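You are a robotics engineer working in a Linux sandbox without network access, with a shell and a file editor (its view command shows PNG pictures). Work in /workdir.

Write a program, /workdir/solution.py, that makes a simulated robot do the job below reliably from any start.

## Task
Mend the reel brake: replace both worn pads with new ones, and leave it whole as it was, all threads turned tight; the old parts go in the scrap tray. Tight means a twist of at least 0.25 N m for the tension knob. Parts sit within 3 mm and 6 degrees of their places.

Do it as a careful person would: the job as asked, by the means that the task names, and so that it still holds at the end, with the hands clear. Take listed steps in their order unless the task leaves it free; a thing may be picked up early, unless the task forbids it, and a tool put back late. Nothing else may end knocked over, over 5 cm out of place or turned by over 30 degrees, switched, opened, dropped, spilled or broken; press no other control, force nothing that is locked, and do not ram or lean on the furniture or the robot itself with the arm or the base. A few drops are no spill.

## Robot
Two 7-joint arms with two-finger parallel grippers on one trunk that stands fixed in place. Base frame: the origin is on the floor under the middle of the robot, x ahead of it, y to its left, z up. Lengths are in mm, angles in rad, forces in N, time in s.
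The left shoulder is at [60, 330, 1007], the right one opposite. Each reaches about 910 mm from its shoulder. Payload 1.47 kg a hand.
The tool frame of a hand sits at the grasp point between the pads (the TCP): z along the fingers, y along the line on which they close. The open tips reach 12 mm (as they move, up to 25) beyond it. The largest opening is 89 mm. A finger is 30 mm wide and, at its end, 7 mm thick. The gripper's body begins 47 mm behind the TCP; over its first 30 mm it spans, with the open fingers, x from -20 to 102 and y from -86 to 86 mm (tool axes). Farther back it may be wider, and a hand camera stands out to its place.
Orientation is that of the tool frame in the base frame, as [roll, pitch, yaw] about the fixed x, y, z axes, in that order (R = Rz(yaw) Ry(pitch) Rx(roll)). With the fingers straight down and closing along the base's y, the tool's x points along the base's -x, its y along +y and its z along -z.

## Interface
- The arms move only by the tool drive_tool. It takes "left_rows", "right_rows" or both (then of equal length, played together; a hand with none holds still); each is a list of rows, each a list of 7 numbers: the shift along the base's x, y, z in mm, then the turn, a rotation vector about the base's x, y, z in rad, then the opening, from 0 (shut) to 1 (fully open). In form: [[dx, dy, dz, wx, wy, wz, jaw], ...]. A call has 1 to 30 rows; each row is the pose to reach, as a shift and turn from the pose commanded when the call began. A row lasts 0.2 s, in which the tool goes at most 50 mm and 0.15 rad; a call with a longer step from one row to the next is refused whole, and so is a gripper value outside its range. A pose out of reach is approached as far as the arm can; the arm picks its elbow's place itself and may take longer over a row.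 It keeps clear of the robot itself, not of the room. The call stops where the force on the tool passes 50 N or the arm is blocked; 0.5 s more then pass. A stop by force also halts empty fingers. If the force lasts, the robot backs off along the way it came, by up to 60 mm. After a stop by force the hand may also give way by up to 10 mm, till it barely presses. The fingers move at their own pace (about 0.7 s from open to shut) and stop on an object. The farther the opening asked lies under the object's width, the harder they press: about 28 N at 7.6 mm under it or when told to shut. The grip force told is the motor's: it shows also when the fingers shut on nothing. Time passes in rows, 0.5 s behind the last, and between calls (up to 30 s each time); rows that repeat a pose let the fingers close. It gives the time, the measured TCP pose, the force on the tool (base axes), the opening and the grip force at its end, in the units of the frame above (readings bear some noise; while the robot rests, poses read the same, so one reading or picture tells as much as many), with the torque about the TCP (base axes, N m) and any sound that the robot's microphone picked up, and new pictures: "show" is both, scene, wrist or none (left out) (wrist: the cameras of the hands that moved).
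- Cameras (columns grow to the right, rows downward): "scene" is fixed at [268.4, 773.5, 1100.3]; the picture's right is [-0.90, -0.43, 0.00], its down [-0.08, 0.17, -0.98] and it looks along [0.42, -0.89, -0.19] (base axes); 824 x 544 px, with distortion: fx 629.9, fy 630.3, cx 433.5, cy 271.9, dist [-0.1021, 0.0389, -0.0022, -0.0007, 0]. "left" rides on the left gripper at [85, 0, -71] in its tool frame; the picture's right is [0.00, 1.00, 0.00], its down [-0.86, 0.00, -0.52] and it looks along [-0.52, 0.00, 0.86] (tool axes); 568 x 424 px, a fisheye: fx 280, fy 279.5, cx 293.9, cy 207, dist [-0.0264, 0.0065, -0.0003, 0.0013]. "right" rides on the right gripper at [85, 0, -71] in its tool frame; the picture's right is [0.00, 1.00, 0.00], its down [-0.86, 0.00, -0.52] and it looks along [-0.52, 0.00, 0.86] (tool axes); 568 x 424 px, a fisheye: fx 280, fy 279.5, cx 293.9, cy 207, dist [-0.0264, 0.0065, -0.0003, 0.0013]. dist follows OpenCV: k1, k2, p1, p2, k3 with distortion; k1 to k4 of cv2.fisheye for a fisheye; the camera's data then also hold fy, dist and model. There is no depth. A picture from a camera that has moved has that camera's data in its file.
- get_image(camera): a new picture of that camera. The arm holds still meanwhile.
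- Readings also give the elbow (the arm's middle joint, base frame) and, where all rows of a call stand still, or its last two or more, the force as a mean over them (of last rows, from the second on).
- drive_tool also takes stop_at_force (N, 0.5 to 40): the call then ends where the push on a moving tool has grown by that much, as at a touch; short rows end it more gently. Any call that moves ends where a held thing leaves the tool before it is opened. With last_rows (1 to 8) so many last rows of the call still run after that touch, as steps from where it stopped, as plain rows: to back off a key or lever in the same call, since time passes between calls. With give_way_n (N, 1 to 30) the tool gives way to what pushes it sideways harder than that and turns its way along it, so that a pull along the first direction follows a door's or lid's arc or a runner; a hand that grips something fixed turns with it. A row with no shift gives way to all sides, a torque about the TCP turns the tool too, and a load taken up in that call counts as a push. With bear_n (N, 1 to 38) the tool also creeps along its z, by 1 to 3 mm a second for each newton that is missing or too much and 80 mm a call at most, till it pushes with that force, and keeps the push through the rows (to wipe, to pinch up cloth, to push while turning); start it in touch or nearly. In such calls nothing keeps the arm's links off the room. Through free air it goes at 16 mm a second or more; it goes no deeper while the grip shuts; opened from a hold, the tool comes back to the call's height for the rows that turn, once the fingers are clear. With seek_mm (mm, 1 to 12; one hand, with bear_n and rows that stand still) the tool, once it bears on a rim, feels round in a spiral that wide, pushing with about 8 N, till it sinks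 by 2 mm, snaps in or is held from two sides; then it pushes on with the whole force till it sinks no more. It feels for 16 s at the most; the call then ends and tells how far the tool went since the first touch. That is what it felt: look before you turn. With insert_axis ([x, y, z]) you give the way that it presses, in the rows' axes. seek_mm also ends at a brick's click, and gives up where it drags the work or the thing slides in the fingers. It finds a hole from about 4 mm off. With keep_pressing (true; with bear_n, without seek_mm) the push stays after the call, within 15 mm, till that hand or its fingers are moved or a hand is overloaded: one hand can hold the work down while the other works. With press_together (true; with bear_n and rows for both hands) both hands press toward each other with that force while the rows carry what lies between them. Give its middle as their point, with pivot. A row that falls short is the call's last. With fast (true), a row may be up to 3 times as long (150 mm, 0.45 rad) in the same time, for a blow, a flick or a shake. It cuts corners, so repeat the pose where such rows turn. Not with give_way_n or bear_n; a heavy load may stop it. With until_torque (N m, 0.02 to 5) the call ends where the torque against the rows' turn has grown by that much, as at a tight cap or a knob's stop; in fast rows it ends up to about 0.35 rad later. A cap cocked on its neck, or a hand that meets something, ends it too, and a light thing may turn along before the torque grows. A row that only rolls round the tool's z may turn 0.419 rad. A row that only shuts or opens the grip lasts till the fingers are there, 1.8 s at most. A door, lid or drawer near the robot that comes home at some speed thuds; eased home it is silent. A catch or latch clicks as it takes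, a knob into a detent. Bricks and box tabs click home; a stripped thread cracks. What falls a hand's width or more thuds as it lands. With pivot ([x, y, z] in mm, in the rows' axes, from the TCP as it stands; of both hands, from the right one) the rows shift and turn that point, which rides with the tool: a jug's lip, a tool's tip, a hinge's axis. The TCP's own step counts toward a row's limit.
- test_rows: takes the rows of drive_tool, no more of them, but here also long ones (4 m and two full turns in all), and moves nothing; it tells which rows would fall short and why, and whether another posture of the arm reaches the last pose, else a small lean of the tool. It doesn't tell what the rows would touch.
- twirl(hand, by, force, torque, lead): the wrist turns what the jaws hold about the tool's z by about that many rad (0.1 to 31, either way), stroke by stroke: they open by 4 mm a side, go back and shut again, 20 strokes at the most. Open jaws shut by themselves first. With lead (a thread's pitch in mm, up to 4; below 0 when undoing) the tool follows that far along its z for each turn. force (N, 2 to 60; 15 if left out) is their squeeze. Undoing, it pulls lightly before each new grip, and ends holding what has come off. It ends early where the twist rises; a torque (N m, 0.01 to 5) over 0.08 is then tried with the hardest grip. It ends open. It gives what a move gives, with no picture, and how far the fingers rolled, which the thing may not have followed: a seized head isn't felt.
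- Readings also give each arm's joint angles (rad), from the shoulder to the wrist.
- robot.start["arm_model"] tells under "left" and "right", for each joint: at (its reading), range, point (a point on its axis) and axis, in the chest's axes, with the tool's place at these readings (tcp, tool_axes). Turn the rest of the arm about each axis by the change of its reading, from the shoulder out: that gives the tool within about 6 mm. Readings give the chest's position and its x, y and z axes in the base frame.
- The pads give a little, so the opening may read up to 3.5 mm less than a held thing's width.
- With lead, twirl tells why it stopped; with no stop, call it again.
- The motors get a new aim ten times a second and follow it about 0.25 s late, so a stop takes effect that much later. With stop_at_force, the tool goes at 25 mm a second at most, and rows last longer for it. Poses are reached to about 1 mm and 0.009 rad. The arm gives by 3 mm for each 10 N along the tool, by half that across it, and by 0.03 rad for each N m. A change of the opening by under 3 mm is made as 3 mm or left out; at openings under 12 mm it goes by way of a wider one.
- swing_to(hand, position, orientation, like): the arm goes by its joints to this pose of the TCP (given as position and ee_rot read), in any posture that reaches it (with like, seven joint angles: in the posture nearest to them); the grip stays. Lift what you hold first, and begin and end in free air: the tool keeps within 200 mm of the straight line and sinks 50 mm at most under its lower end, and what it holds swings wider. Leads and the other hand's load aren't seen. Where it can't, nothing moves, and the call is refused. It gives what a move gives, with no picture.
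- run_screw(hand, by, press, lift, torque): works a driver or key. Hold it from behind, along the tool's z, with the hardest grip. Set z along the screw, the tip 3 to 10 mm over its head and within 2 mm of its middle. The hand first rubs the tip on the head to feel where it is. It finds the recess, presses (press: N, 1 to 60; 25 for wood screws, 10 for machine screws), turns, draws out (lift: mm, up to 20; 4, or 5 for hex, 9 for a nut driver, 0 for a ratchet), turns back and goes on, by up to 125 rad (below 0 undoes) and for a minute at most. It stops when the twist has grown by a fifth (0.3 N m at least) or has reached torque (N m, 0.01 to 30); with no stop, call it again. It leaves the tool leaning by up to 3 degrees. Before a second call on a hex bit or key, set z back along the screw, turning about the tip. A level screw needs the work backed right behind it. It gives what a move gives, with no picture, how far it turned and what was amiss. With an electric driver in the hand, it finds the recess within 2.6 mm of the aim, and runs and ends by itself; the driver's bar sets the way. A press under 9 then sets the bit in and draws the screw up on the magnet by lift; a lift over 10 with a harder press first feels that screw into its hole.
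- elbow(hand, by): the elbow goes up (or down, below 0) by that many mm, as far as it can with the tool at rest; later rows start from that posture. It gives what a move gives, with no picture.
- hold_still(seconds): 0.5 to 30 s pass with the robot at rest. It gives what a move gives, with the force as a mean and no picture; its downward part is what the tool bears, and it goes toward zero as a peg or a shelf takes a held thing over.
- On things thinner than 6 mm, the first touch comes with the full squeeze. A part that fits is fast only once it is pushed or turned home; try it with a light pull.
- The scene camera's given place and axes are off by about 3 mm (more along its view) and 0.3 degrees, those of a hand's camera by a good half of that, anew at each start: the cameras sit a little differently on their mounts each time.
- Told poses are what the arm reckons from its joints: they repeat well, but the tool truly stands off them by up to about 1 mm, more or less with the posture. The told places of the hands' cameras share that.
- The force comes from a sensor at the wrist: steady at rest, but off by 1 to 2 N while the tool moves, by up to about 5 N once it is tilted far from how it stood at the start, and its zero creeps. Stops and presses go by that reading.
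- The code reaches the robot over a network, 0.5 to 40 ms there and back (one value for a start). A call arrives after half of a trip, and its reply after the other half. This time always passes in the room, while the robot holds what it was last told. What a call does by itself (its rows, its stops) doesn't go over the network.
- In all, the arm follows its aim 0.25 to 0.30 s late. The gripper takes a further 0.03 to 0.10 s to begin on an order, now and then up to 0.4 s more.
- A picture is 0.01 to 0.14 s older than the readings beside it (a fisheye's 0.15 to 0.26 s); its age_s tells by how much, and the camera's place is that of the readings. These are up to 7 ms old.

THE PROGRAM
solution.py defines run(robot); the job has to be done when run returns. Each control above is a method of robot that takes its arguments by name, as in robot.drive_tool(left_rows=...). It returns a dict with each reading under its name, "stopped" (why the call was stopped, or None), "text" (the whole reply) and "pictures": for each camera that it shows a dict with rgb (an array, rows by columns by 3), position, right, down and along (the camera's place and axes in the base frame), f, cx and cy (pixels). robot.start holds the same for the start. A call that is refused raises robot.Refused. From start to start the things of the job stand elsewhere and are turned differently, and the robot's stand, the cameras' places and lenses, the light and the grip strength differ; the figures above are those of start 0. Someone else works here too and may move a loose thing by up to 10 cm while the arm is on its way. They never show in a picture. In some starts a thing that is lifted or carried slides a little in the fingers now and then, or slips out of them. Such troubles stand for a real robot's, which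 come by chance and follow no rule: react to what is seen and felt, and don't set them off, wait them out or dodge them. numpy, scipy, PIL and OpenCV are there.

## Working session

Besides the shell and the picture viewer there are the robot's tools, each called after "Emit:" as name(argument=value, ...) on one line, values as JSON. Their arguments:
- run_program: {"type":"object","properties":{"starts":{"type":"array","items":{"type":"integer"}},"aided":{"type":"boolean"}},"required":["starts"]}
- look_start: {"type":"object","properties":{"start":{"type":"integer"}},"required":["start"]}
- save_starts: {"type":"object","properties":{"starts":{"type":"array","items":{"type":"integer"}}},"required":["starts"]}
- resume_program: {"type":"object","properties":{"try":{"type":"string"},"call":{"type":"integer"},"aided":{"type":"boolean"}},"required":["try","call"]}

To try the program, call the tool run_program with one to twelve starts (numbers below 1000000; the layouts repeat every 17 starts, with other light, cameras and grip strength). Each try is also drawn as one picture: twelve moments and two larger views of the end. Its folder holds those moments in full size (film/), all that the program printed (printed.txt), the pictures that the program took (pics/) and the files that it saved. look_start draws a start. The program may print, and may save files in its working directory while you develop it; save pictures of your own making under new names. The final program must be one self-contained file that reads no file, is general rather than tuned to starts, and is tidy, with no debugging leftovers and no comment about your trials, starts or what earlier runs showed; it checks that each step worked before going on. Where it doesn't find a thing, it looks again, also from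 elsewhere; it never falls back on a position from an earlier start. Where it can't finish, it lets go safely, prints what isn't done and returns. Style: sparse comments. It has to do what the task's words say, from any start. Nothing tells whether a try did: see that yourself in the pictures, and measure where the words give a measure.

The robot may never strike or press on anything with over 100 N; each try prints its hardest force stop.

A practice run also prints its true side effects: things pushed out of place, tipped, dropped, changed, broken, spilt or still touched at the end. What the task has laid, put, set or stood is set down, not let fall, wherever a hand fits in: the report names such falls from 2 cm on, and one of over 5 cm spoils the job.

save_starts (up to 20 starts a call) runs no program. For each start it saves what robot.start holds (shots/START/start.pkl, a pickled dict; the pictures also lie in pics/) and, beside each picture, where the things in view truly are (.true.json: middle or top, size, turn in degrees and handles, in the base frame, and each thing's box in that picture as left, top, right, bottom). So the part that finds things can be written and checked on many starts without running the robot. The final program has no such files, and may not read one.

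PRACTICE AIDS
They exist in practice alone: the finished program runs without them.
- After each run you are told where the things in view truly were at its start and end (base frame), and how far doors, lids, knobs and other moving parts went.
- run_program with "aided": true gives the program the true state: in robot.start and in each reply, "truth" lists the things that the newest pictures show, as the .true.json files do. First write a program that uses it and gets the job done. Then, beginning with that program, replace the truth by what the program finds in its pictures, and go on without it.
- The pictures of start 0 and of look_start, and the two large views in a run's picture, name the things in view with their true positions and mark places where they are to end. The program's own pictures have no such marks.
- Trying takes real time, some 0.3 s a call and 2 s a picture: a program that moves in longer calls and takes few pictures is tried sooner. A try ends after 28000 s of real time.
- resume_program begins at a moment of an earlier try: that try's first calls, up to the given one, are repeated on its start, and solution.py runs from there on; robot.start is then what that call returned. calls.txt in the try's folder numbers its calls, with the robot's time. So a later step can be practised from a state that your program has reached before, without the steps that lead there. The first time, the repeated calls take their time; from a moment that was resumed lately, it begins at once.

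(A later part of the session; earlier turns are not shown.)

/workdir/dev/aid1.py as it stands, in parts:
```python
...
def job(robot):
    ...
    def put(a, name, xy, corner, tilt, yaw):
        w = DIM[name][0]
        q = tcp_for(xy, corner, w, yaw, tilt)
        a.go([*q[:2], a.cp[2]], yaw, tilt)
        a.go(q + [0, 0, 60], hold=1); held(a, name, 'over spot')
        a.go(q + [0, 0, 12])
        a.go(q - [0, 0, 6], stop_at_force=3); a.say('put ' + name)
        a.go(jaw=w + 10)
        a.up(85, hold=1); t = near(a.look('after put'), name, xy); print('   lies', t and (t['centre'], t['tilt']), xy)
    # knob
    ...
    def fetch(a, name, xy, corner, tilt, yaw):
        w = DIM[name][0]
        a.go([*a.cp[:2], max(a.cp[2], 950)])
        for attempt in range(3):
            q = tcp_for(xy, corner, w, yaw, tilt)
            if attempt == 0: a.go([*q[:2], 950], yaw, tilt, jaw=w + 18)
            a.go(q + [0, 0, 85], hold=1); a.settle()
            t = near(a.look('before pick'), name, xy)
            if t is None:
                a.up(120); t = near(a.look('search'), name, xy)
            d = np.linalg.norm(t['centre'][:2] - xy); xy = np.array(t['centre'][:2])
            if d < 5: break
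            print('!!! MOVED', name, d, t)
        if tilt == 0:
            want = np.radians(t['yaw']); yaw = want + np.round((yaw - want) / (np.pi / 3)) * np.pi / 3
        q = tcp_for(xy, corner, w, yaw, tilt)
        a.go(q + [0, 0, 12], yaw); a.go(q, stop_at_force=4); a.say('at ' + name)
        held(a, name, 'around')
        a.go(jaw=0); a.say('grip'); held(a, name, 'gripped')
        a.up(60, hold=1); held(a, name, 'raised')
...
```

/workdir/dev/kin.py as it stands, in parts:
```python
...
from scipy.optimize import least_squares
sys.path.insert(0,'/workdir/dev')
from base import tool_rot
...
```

View /workdir/pics/z.png

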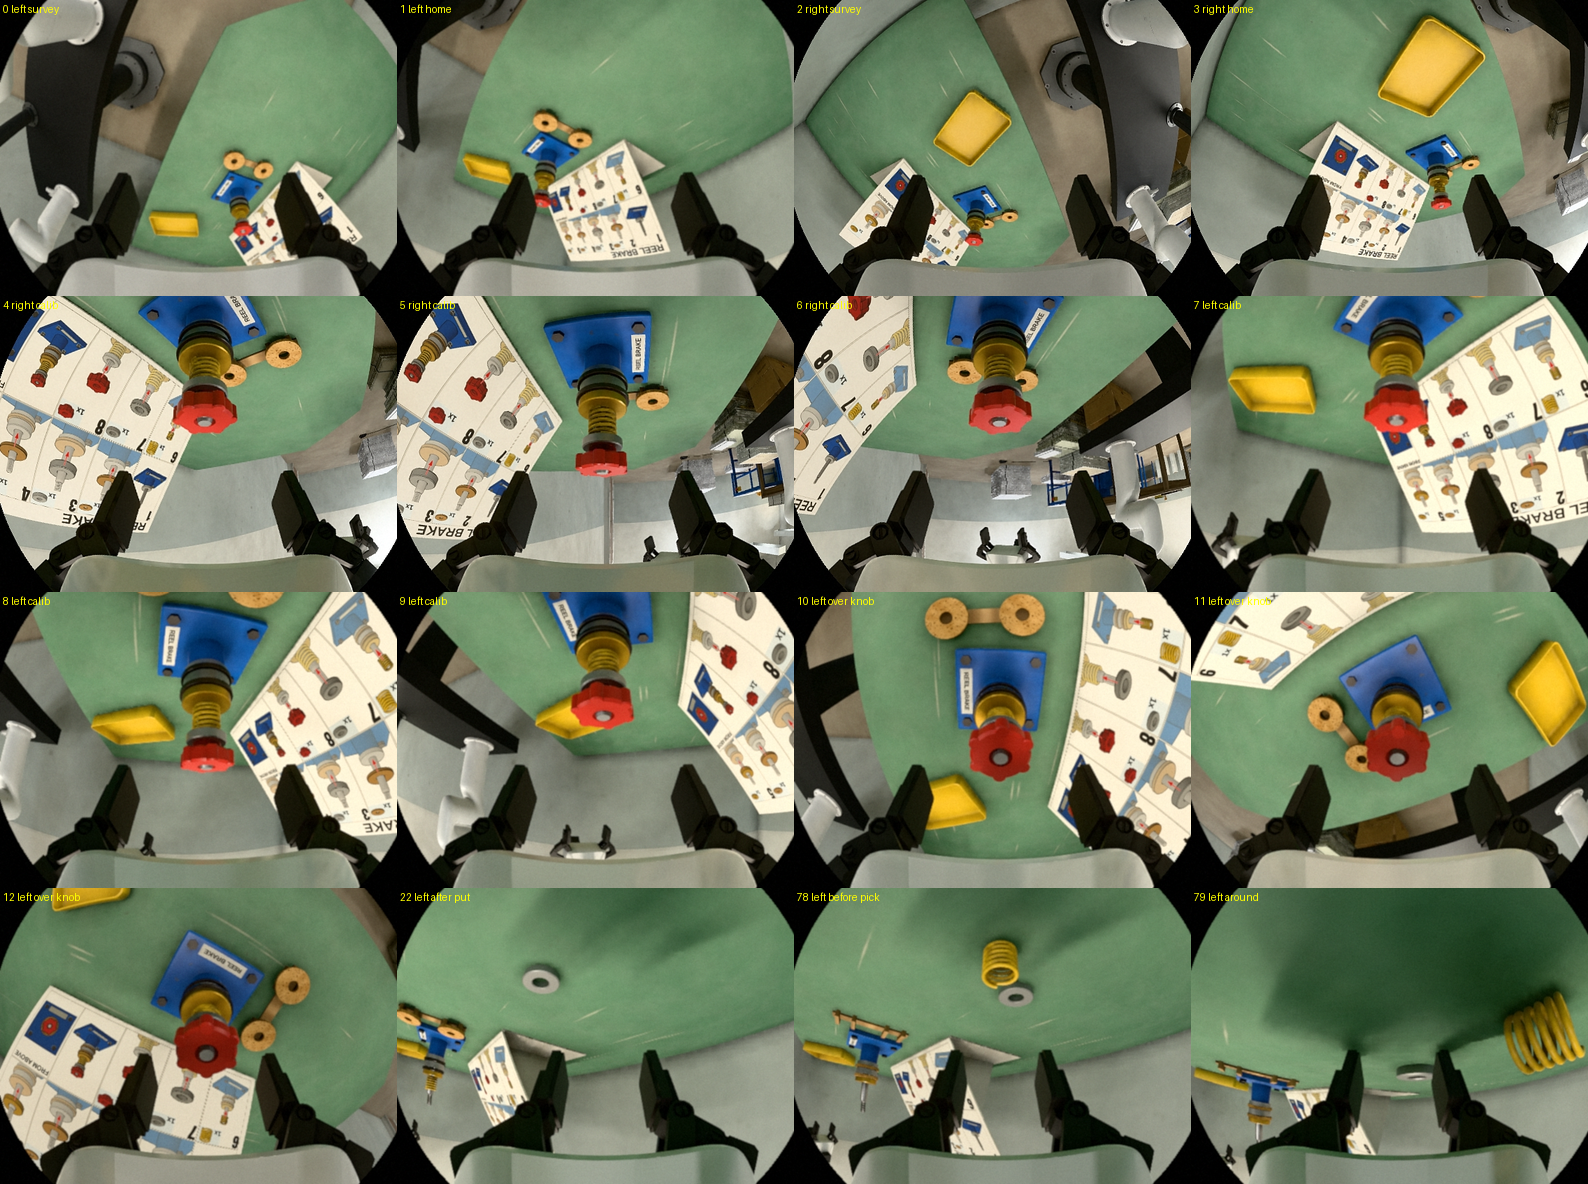

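Emit:
save_starts(starts=[101,202,303,404,505,606,707,808,909,1010,1111,1212,1313,1414,1515,1616,1717,1818,1919,2020])

```text
shots/101: start.pkl, pics/000_scene.true.json, pics/000_right.true.json, pics/000_left.true.json
shots/202: start.pkl, pics/000_scene.true.json, pics/000_right.true.json, pics/000_left.true.json
shots/303: start.pkl, pics/000_scene.true.json, pics/000_right.true.json, pics/000_left.true.json
shots/404: start.pkl, pics/000_scene.true.json, pics/000_right.true.json, pics/000_left.true.json
shots/505: start.pkl, pics/000_scene.true.json, pics/000_right.true.json, pics/000_left.true.json
shots/606: start.pkl, pics/000_scene.true.json, pics/000_right.true.json, pics/000_left.true.json
shots/707: start.pkl, pics/000_scene.true.json, pics/000_right.true.json, pics/000_left.true.json
shots/808: start.pkl, pics/000_scene.true.json, pics/000_right.true.json, pics/000_left.true.json
shots/909: start.pkl, pics/000_scene.true.json, pics/000_right.true.json, pics/000_left.true.json
shots/1010: start.pkl, pics/000_scene.true.json, pics/000_right.true.json, pics/000_left.true.json
shots/1111: start.pkl, pics/000_scene.true.json, pics/000_right.true.json, pics/000_left.true.json
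shots/1212: start.pkl, pics/000_scene.true.json, pics/000_right.true.json, pics/000_left.true.json
shots/1313: start.pkl, pics/000_scene.true.json, pics/000_right.true.json, pics/000_left.true.json
shots/1414: start.pkl, pics/000_scene.true.json, pics/000_right.true.json, pics/000_left.true.json
shots/1515: start.pkl, pics/000_scene.true.json, pics/000_right.true.json, pics/000_left.true.json
shots/1616: start.pkl, pics/000_scene.true.json, pics/000_right.true.json, pics/000_left.true.json
shots/1717: start.pkl, pics/000_scene.true.json, pics/000_right.true.json, pics/000_left.true.json
shots/1818: start.pkl, pics/000_scene.true.json, pics/000_right.true.json, pics/000_left.true.json
shots/1919: start.pkl, pics/000_scene.true.json, pics/000_right.true.json, pics/000_left.true.json
shots/2020: start.pkl, pics/000_scene.true.json, pics/000_right.true.json, pics/000_left.true.json
```

```bash
cd /workdir && python3 - <<'E'
import pickle, numpy as np
L=pickle.load(open('runs/011_start10/log.pkl','rb'))
e=L[0]
print({k:(v if k!='rgb' else (v.shape,v.dtype)) for k,v in e['pic'].items()})
for t in e['truth']: print(t)
st=pickle.load(open('shots/5/start.pkl','rb')); print(st.keys())
E
```

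```text
{'position': array([ 363.6,  378.6, 1168.9]), 'right': array([ 9.056e-01,  4.241e-01, -7.000e-04]), 'down': array([ 0.3624, -0.773 ,  0.5208]), 'along': array([ 0.2203, -0.4719, -0.8537]), 'f': 280.0, 'cx': 293.9, 'cy': 207.0, 'fy': 279.5, 'dist': array([-0.0264,  0.0065, -0.0003,  0.0013]), 'model': 'fisheye', 'age_s': 0.171, 'rgb': ((424, 568, 3), dtype('uint8'))}
{'name': 'brake pad', 'centre': [560.0, 132.0, 755.0], 'size': [56.0, 56.0, 6.0], 'yaw': -87.0, 'tilt': 0, 'foot_top_z': [752.0, 758.0]}
{'name': 'brake disc', 'centre': [630.0, 30.0, 811.0], 'size': [50.0, 50.0, 14.0], 'yaw': -90.0, 'tilt': 0, 'foot_top_z': [804.0, 818.0]}
{'name': 'brake pad', 'centre': [654.0, 138.0, 755.0], 'size': [56.0, 56.0, 6.0], 'yaw': -87.0, 'tilt': 0, 'foot_top_z': [752.0, 758.0]}
{'name': 'pressure plate', 'centre': [630.0, 30.0, 829.0], 'size': [50.0, 50.0, 10.0], 'yaw': -90.0, 'tilt': 0, 'foot_top_z': [824.0, 834.0]}
{'name': 'coil spring', 'centre': [630.0, 30.0, 850.0], 'size': [28.0, 28.0, 32.0], 'yaw': -90.0, 'tilt': 0, 'foot_top_z': [834.0, 866.0]}
{'name': 'spring collar', 'centre': [630.0, 30.0, 870.0], 'size': [38.0, 38.0, 9.0], 'yaw': -90.0, 'tilt': 0, 'foot_top_z': [866.0, 875.0]}
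{'name': 'tension knob', 'centre': [630.0, 30.0, 886.0], 'size': [50.0, 44.0, 22.0], 'yaw': -90.0, 'tilt': 0, 'foot_top_z': [875.0, 897.0]}
{'name': 'worn pad', 'centre': [630.0, 30.0, 801.0], 'size': [56.0, 56.0, 6.0], 'yaw': -90.0, 'tilt': 0, 'foot_top_z': [798.0, 804.0]}
{'name': 'worn pad', 'centre': [630.0, 30.0, 821.0], 'size': [56.0, 56.0, 6.0], 'yaw': -90.0, 'tilt': 0, 'foot_top_z': [818.0, 824.0]}
{'name': 'scrap tray', 'top': [514.0, -214.0, 744.0], 'size': [114.0, 164.0], 'yaw': -65.0}
{'name': 'pad rest', 'centre': [607.0, 135.0, 746.0], 'size': [40.0, 150.0, 12.0], 'yaw': -87.0, 'tilt': 0, 'foot_top_z': [740.0, 752.0]}
dict_keys(['stopped', 'text', 'time', 'left_position', 'left_ee_rot', 'left_force', 'left_moment', 'left_opening', 'left_grip_force', 'left_joint angles', 'left_elbow', 'right_position', 'right_ee_rot', 'right_force', 'right_moment', 'right_opening', 'right_grip_force', 'right_joint angles', 'right_elbow', 'chest position', 'chest axes', 'pictures', 'arm_model'])
```

```bash
cd /workdir && python3 - <<'E'
import json,glob
from PIL import Image, ImageDraw
import pickle, numpy as np
S=[101,202,303,404,505,606,707,808,909,1010,1111,1212,1313,1414,1515,1616,1717,1818,1919,2020]
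ims=[]
for s in S:
    T={}
    for c in ('left','right','scene'):
        j=json.load(open(f'shots/{s}/pics/000_{c}.true.json'))
        for t in (j if isinstance(j,list) else j['things']): T.setdefault(t['name'],t)
    st=pickle.load(open(f'shots/{s}/start.pkl','rb'))
    p=st['pictures']['left']
    print(s,s%17,T['tension knob']['centre'],T['tension knob']['yaw'],T['scrap tray'].get('top'),T['scrap tray']['yaw'],T['pad rest']['centre'] if 'pad rest' in T else None,st['left_position'],p['f'],p['cx'],p['cy'])
    im=Image.fromarray(p['rgb']).resize((312,233)); ImageDraw.Draw(im).text((3,3),str(s),fill=(255,255,0)); ims.append(im)
M=Image.new('RGB',(312*5,233*4))
for k,im in enumerate(ims): M.paste(im,((k%5)*312,(k//5)*233))
M.save('pics/z.png')
E
```

```text
101 16 [580.0, 80.0, 886.0] -90.0 [580.0, -255.0, 744.0] -85.0 None [323.8, 220.0, 1181.0] 280.0 293.9 207.0
202 15 [580.0, 80.0, 886.0] -90.0 [555.0, -203.0, 744.0] -127.0 None [330.7, 209.9, 1121.4] 280.0 293.9 207.0
303 14 [530.0, 80.0, 886.0] -90.0 [612.0, -185.0, 744.0] -114.0 [490.0, 237.0, 746.0] [399.6, 233.7, 1124.5] 280.0 293.9 207.0
404 13 [680.0, -20.0, 886.0] -90.0 [601.0, -360.0, 744.0] -65.0 None [362.1, 148.6, 1166.5] 280.0 293.9 207.0
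505 12 [630.0, 80.0, 886.0] -90.0 [651.0, -261.0, 744.0] -86.0 [509.0, 267.0, 746.0] [373.2, 273.5, 1096.2] 280.0 293.9 207.0
606 11 [580.0, 30.0, 886.0] -90.0 [582.0, -230.0, 744.0] -85.0 None [354.9, 166.1, 1168.3] 280.0 293.9 207.0
707 10 [630.0, 30.0, 886.0] -90.0 [514.0, -214.0, 744.0] -65.0 None [363.3, 146.3, 1145.7] 280.0 293.9 207.0
808 9 [580.0, -20.0, 886.0] -90.0 [526.0, -231.0, 744.0] -126.0 [558.0, 212.0, 746.0] [357.3, 160.8, 1110.0] 280.0 293.9 207.0
909 8 [530.0, 80.0, 886.0] -90.0 [418.0, -96.0, 744.0] -124.0 [403.0, 281.0, 746.0] [406.3, 284.6, 1092.9] 280.0 293.9 207.0
1010 7 [580.0, 30.0, 886.0] -90.0 [462.0, -226.0, 744.0] -91.0 None [336.1, 201.6, 1187.5] 280.0 293.9 207.0
1111 6 [630.0, -20.0, 886.0] -90.0 [508.0, -333.0, 744.0] -97.0 None [352.2, 170.7, 1140.2] 280.0 293.9 207.0
1212 5 [630.0, 80.0, 886.0] -90.0 [607.0, -221.0, 744.0] -109.0 None [325.7, 217.2, 1139.3] 280.0 293.9 207.0
1313 4 [530.0, 30.0, 886.0] -90.0 [588.0, -303.0, 744.0] -81.0 [492.0, 154.0, 746.0] [365.3, 141.0, 1168.8] 280.0 293.9 207.0
1414 3 [630.0, 30.0, 886.0] -90.0 [534.0, -249.0, 744.0] -74.0 None [358.2, 156.6, 1126.3] 280.0 293.9 207.0
1515 2 [580.0, 30.0, 886.0] -90.0 [667.0, -251.0, 744.0] -100.0 [563.0, 226.0, 746.0] [418.0, 199.0, 1131.1] 280.0 293.9 207.0
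1616 1 [630.0, 30.0, 886.0] -90.0 [519.0, -201.0, 744.0] -63.0 None [399.2, 234.5, 1182.0] 280.0 293.9 207.0
1717 0 [680.0, 80.0, 886.0] -90.0 [694.0, -178.0, 744.0] -62.0 None [329.7, 212.1, 1160.2] 280.0 293.9 207.0
1818 16 [580.0, 80.0, 886.0] -90.0 [580.0, -255.0, 744.0] -85.0 [469.0, 249.0, 746.0] [414.4, 206.5, 1090.3] 280.0 293.9 207.0
1919 15 [580.0, 80.0, 886.0] -90.0 [555.0, -203.0, 744.0] -127.0 [611.0, 210.0, 746.0] [381.8, 261.8, 1121.0] 280.0 293.9 207.0
2020 14 [530.0, 80.0, 886.0] -90.0 [612.0, -185.0, 744.0] -114.0 [490.0, 237.0, 746.0] [344.9, 185.2, 1158.4] 280.0 293.9 207.0
```

View /workdir/pics/z.png

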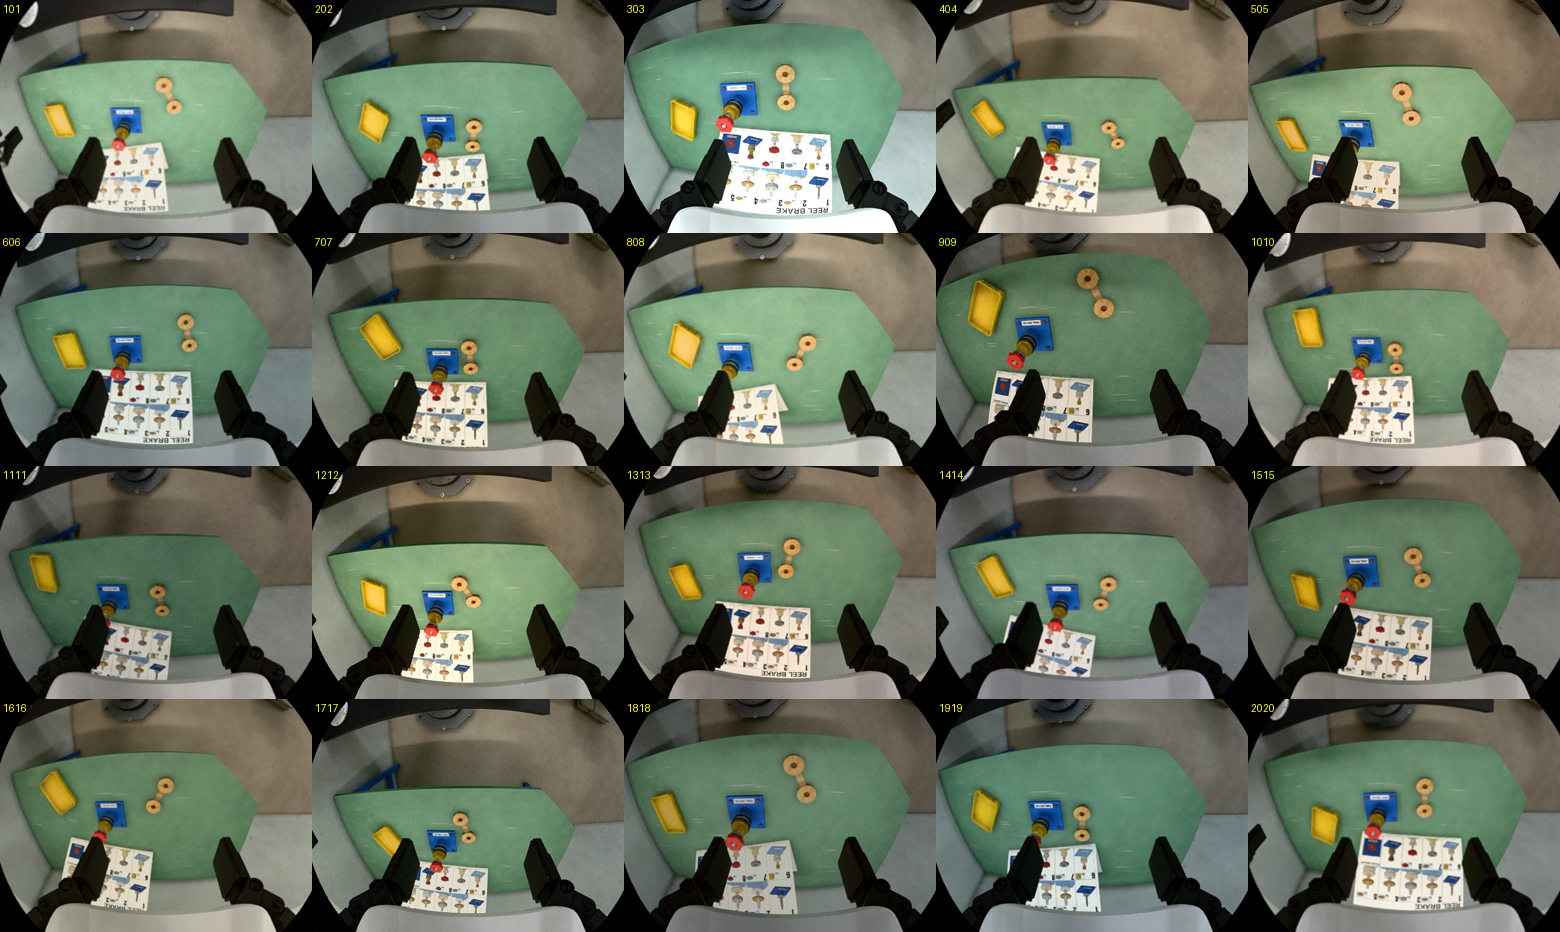

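```bash
cd /workdir && cat > dev/v0.py <<'E'
import numpy as np, cv2, pickle, glob
from scipy.spatial.transform import Rotation as Rot
np.set_printoptions(precision=2, suppress=True, linewidth=170)
class View:
    def __init__(s, pic, fix=np.zeros(6)):
        s.pic = pic; s.rgb = np.asarray(pic['rgb'])
        s.set(fix)
    def set(s, fix):
        pic = s.pic
        A = np.array([pic['right'], pic['down'], pic['along']], float)
        s.o = np.array(pic['position']) + fix[:3] @ A
        s.A = Rot.from_rotvec(fix[3:] / 1000).as_matrix() @ A
    def project(s, P):
        pic = s.pic
        c = (np.asarray(P, float) - s.o) @ s.A.T
        r = np.hypot(c[..., 0], c[..., 1]) + 1e-9
        th = np.arctan2(r, c[..., 2])
        k = th * np.polyval([*pic['dist'][::-1], 1], th ** 2) / r
        return np.stack([pic['f'] * k * c[..., 0] + pic['cx'], pic['fy'] * k * c[..., 1] + pic['cy']], -1)
def circle(c, r, z, n=48):
    a = np.arange(n) * 2 * np.pi / n
    return np.c_[c[0] + r * np.cos(a), c[1] + r * np.sin(a), np.full(n, z)]
def logs():
    return {f.split('/')[-2]: pickle.load(open(f, 'rb')) for f in sorted(glob.glob('/workdir/runs/01*/log.pkl'))}
E
cat > dev/col.py <<'E'
import sys; sys.path.insert(0,'/workdir/dev')
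from v0 import *
import matplotlib; matplotlib.use('Agg'); import matplotlib.pyplot as plt
COL={'spring collar':'gray','coil spring':'y','pressure plate':'orange','brake pad':'peru','brake disc':'c','tension knob':'r','worn pad':'k'}
fig,ax=plt.subplots(2,4,figsize=(20,10)); ax=ax.ravel()
for k,(name,L) in enumerate(logs().items()):
    for e in L:
        if e['tag'] not in('before pick','after put'): continue
        v=View(e['pic']); l=np.log(cv2.GaussianBlur(v.rgb,(0,0),0.8)+8.)
        ch=np.dstack([l[...,0]-l[...,1],l[...,2]-l[...,1],l[...,1]])
        g=(v.rgb[...,1]>v.rgb[...,0]*1.12)&(v.rgb[...,1]>v.rgb[...,2]*1.08)&(v.rgb[...,1]>50); g[225:]=0
        ref=np.median(ch[g],0)
        p=ch[g][::400]-ref; ax[k].plot(p[:,0],p[:,1],'.',color='g',ms=1)
        for t in e['truth']:
            if t['name'] in COL and t['foot_top_z'][0]<760 and np.linalg.norm(np.array(t['centre'][:2])-e['p'][:2])<25 and t['tilt']==0:
                r=t['size'][1]/2-2
                uv=v.project(np.r_[circle(t['centre'],r,t['foot_top_z'][0]+1),circle(t['centre'],r,t['foot_top_z'][1])])
                m=np.zeros(g.shape,np.uint8); cv2.fillConvexPoly(m,cv2.convexHull(uv.round().astype(np.int32)),1)
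                uv=v.project(circle(t['centre'],11,t['foot_top_z'][1])); cv2.fillConvexPoly(m,cv2.convexHull(uv.round().astype(np.int32)),0)
                p=ch[m>0][::12]-ref; ax[k].plot(p[:,0],p[:,1],'.',color=COL[t['name']],ms=2)
                print(name,e['side'],t['name'],np.median(p,0),ref)
    ax[k].set_title(name); ax[k].set_xlim(-.3,2.2); ax[k].set_ylim(-2,.6); ax[k].grid()
plt.tight_layout(); plt.savefig('/workdir/pics/z.png',dpi=80)
E
python3 dev/col.py | sort -k3,4 | awk 'NR%3==0'
```

```text
Traceback (most recent call last):
  File "/workdir/dev/col.py", line 3, in <module>
    import matplotlib; matplotlib.use('Agg'); import matplotlib.pyplot as plt
    ^^^^^^^^^^^^^^^^^
ModuleNotFoundError: No module named 'matplotlib'
```

View /workdir/pics/z.png

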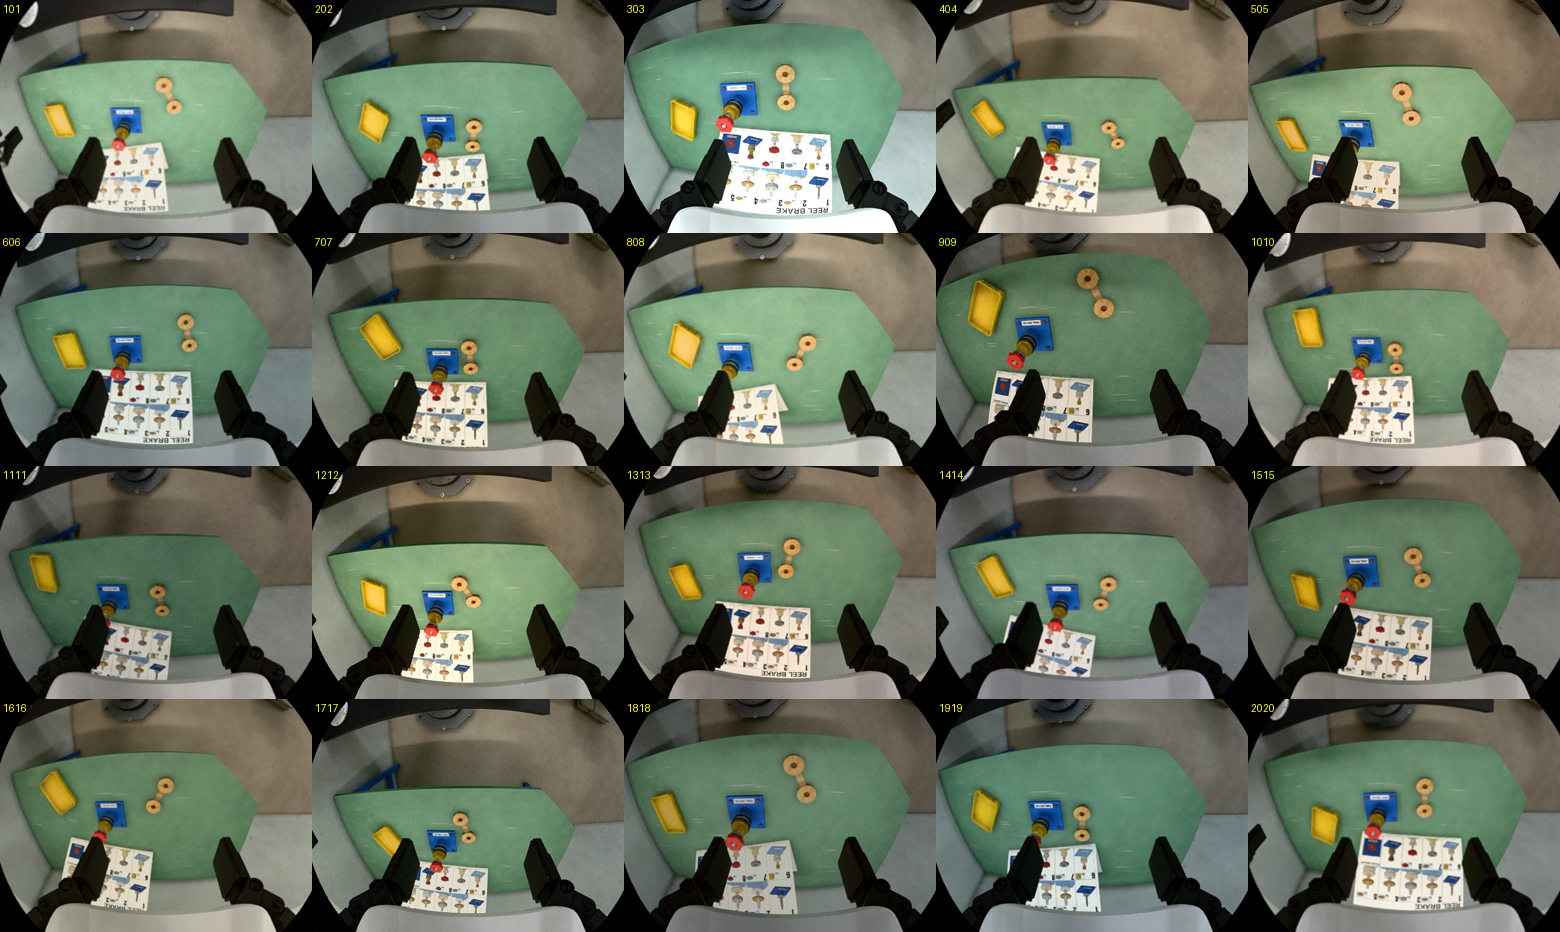

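```bash
cd /workdir && cat > dev/col.py <<'E'
import sys; sys.path.insert(0,'/workdir/dev')
from v0 import *
COL={'spring collar':(128,128,128),'coil spring':(220,220,0),'pressure plate':(255,140,0),'brake pad':(200,0,200),'brake disc':(0,200,200),'tension knob':(255,0,0),'worn pad':(0,0,0)}
W,H=400,400
M=np.full((2*H,4*W,3),255,np.uint8)
def put(k,p,c):
    x=((p[:,0]+.3)/2.5*W).astype(int).clip(0,W-1)+k%4*W; y=((.6-p[:,1])/2.6*H).astype(int).clip(0,H-1)+k//4*H
    M[y,x]=c
for k,(name,L) in enumerate(logs().items()):
    for g in np.arange(-2,2.2,.5):
        put(k,np.c_[np.full(400,g),np.linspace(-2,.6,400)],(225,225,225)); put(k,np.c_[np.linspace(-.3,2.2,400),np.full(400,g)],(225,225,225))
    for e in L:
        if e['tag'] not in('before pick','after put'): continue
        v=View(e['pic']); l=np.log(cv2.GaussianBlur(v.rgb,(0,0),0.8)+8.)
        ch=np.dstack([l[...,0]-l[...,1],l[...,2]-l[...,1],l[...,1]])
        g=(v.rgb[...,1]>v.rgb[...,0]*1.12)&(v.rgb[...,1]>v.rgb[...,2]*1.08)&(v.rgb[...,1]>50); g[225:]=0
        ref=np.median(ch[g],0)
        put(k,ch[g][::100]-ref,(0,160,0))
        for t in e['truth']:
            if t['name'] in COL and t['foot_top_z'][0]<760 and np.linalg.norm(np.array(t['centre'][:2])-e['p'][:2])<25 and t['tilt']==0:
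                r=t['size'][1]/2-2
                uv=v.project(np.r_[circle(t['centre'],r,t['foot_top_z'][0]+1),circle(t['centre'],r,t['foot_top_z'][1])])
                m=np.zeros(g.shape,np.uint8); cv2.fillConvexPoly(m,cv2.convexHull(uv.round().astype(np.int32)),1)
                uv=v.project(circle(t['centre'],11,t['foot_top_z'][1])); cv2.fillConvexPoly(m,cv2.convexHull(uv.round().astype(np.int32)),0)
                p=ch[m>0][::2]-ref; put(k,p,COL[t['name']])
                print(name,e['side'],t['name'],np.median(p,0),ref)
    cv2.putText(M,name,(k%4*W+200,k//4*H+20),0,.5,(0,0,0))
cv2.imwrite('/workdir/pics/z.png',M[...,::-1])
E
python3 dev/col.py | sort -k3,4 | awk 'NR%3==0'
```

```text
011_start0 left brake disc [0.32 0.25 0.2 ] [-0.28 -0.3   4.77]
011_start10 left brake disc [0.29 0.23 0.2 ] [-0.26 -0.31  5.  ]
011_start2 left brake disc [0.29 0.21 0.19] [-0.24 -0.27  4.94]
011_start4 left brake disc [0.35 0.25 0.18] [-0.35 -0.3   4.74]
010_start5 left brake pad [ 0.59 -0.33  0.04] [-0.34 -0.23  4.85]
011_start0 left brake pad [ 0.59 -0.38  0.  ] [-0.28 -0.29  4.82]
011_start13 left brake pad [ 0.55 -0.32  0.02] [-0.26 -0.3   4.91]
011_start2 left brake pad [ 0.55 -0.32  0.02] [-0.25 -0.27  4.99]
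011_start8 left brake pad [ 0.52 -0.28 -0.02] [-0.29 -0.26  5.1 ]
011_start0 left coil spring [ 0.5  -1.48 -0.2 ] [-0.27 -0.29  4.87]
011_start10 left coil spring [ 0.48 -1.35 -0.14] [-0.27 -0.31  4.98]
011_start2 left coil spring [ 0.49 -1.34 -0.03] [-0.25 -0.27  4.9 ]
011_start4 left coil spring [ 0.58 -1.47  0.01] [-0.37 -0.31  4.6 ]
010_start5 left pressure plate [ 0.58 -1.25 -0.08] [-0.33 -0.23  4.81]
011_start10 left pressure plate [ 0.54 -1.18 -0.08] [-0.27 -0.31  4.96]
011_start13 left pressure plate [ 0.54 -1.22 -0.05] [-0.26 -0.3   4.91]
011_start4 left pressure plate [ 0.61 -1.41 -0.06] [-0.36 -0.3   4.66]
010_start5 left spring collar [ 0.33  0.19 -0.03] [-0.34 -0.23  4.88]
011_start0 left spring collar [ 0.32  0.22 -0.06] [-0.29 -0.3   4.84]
011_start2 left spring collar [0.3  0.19 0.02] [-0.26 -0.27  4.91]
011_start8 left spring collar [ 0.27  0.2  -0.15] [-0.32 -0.26  4.97]
011_start0 left tension knob [ 1.36  0.06 -0.88] [-0.27 -0.3   4.83]
011_start13 right tension knob [ 1.32  0.03 -0.79] [-0.21 -0.31  4.93]
011_start2 left tension knob [ 1.32  0.07 -0.75] [-0.25 -0.27  4.88]
010_start5 right worn pad [ 0.37  0.13 -0.82] [-0.28 -0.23  4.95]
011_start0 right worn pad [ 0.47 -0.02 -1.08] [-0.29 -0.3   4.8 ]
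011_start13 right worn pad [ 0.44  0.03 -0.85] [-0.24 -0.33  4.86]
011_start2 right worn pad [ 0.47 -0.04 -1.03] [-0.27 -0.27  4.94]
011_start8 left worn pad [ 0.42 -0.29 -0.39] [-0.3  -0.27  4.91]
```

View /workdir/pics/z.png

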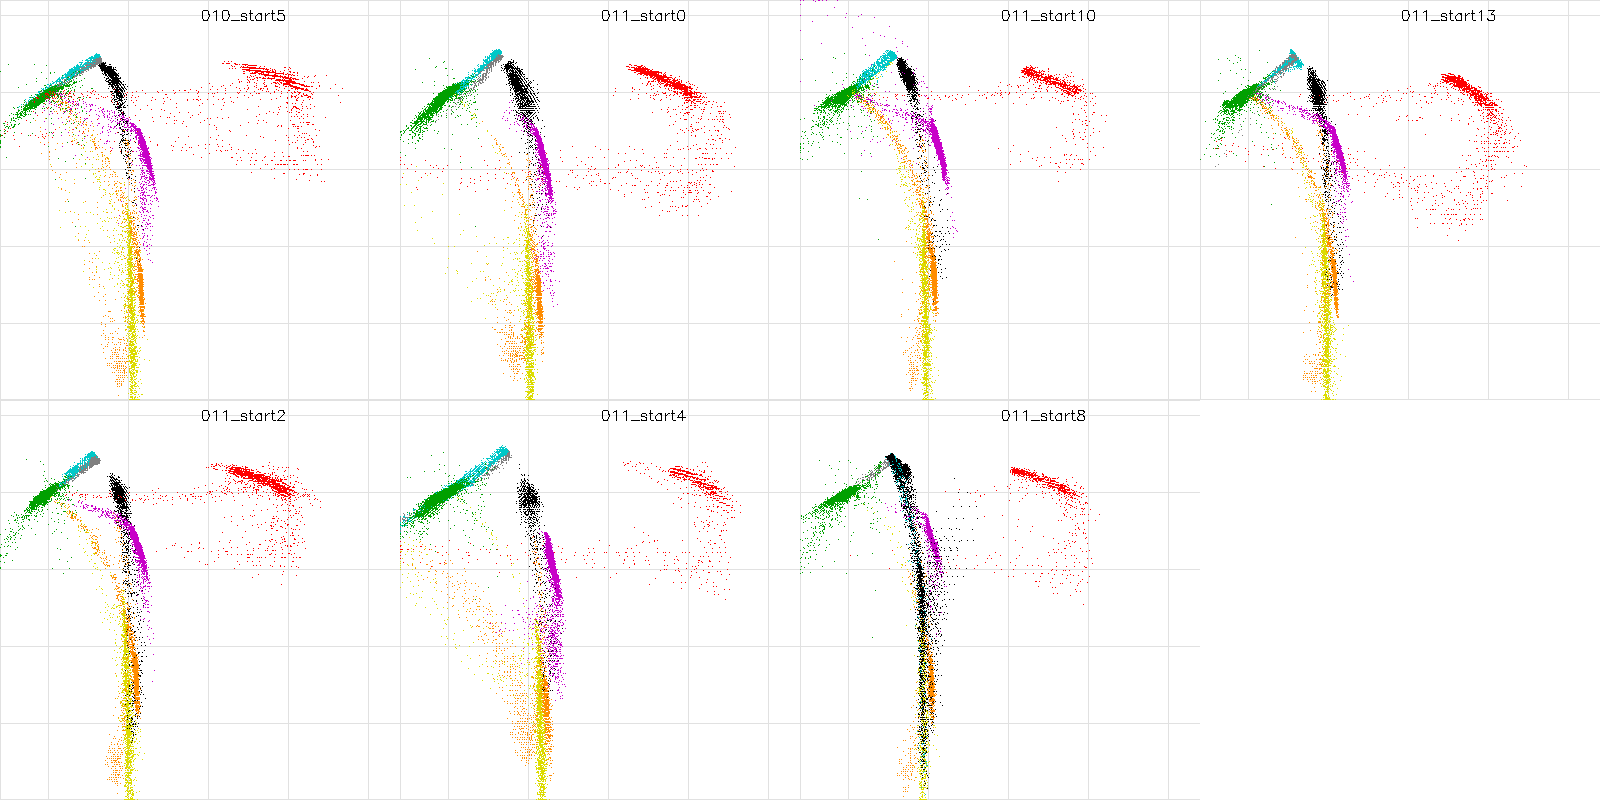

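```bash
cd /workdir && cat > dev/crop.py <<'E'
import sys; sys.path.insert(0,'/workdir/dev')
from v0 import *
ims=[]
for name in sys.argv[1].split(','):
    L=pickle.load(open(f'/workdir/runs/{name}/log.pkl','rb'))
    for e in L:
        if e['tag'] in sys.argv[2].split(','):
            x0,y0,x1,y1=map(int,sys.argv[3].split(','))
            sc=float(sys.argv[5])
            ims.append(cv2.resize(e['pic']['rgb'][y0:y1,x0:x1],None,fx=sc,fy=sc,interpolation=cv2.INTER_CUBIC))
cols=int(sys.argv[4])
while len(ims)%cols: ims.append(ims[0]*0)
M=np.vstack([np.hstack(ims[i:i+cols]) for i in range(0,len(ims),cols)])
cv2.imwrite('/workdir/pics/z.png',M[...,::-1])
E
python3 dev/crop.py 011_start0,011_start13 "before pick" 214,20,374,180 4 2.4
```

```text
(no output)
```

View /workdir/pics/z.png

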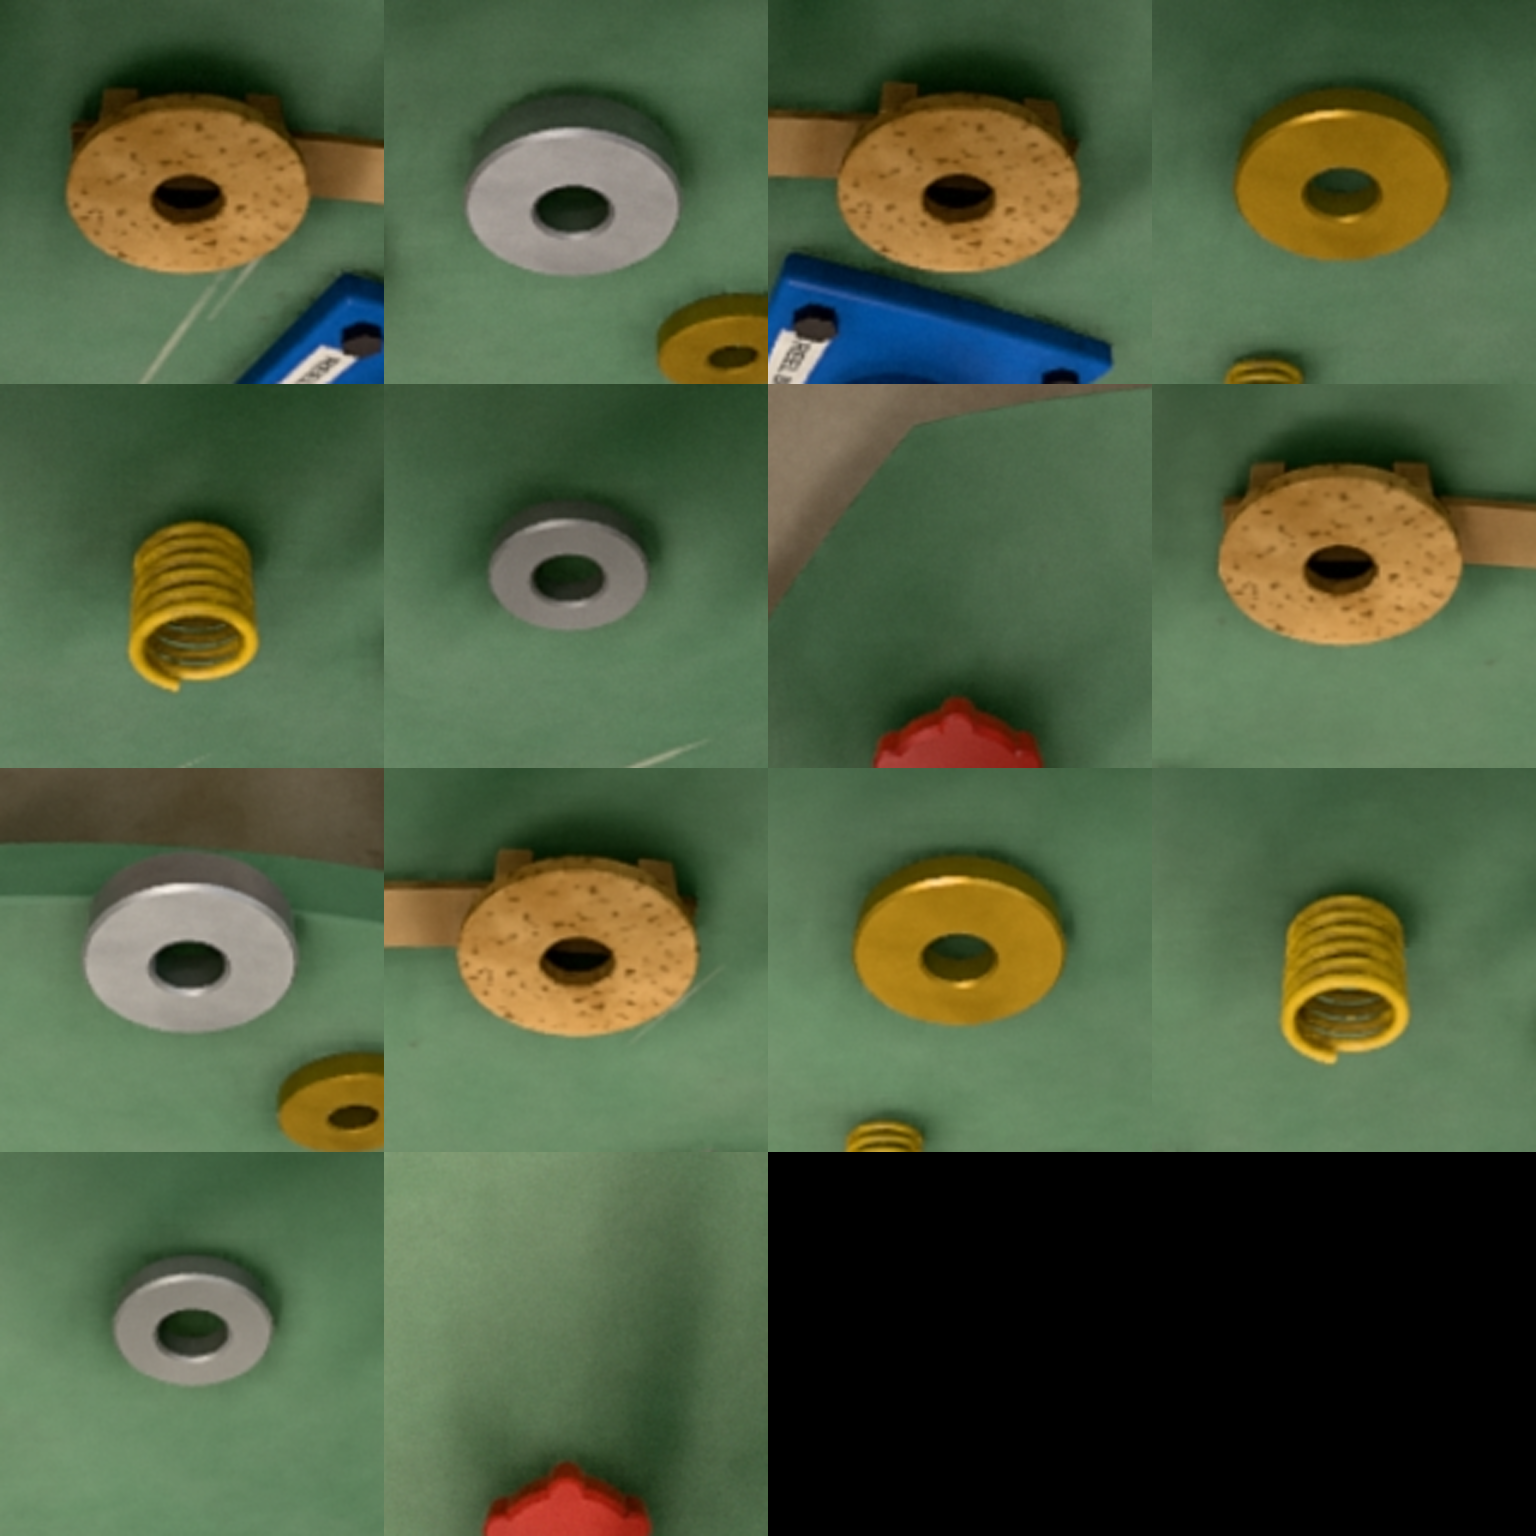

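```bash
cd /workdir && python3 dev/crop.py 011_start0 "raised,over spindle" 170,110,420,300 4 1.6
```

```text
(no output)
```

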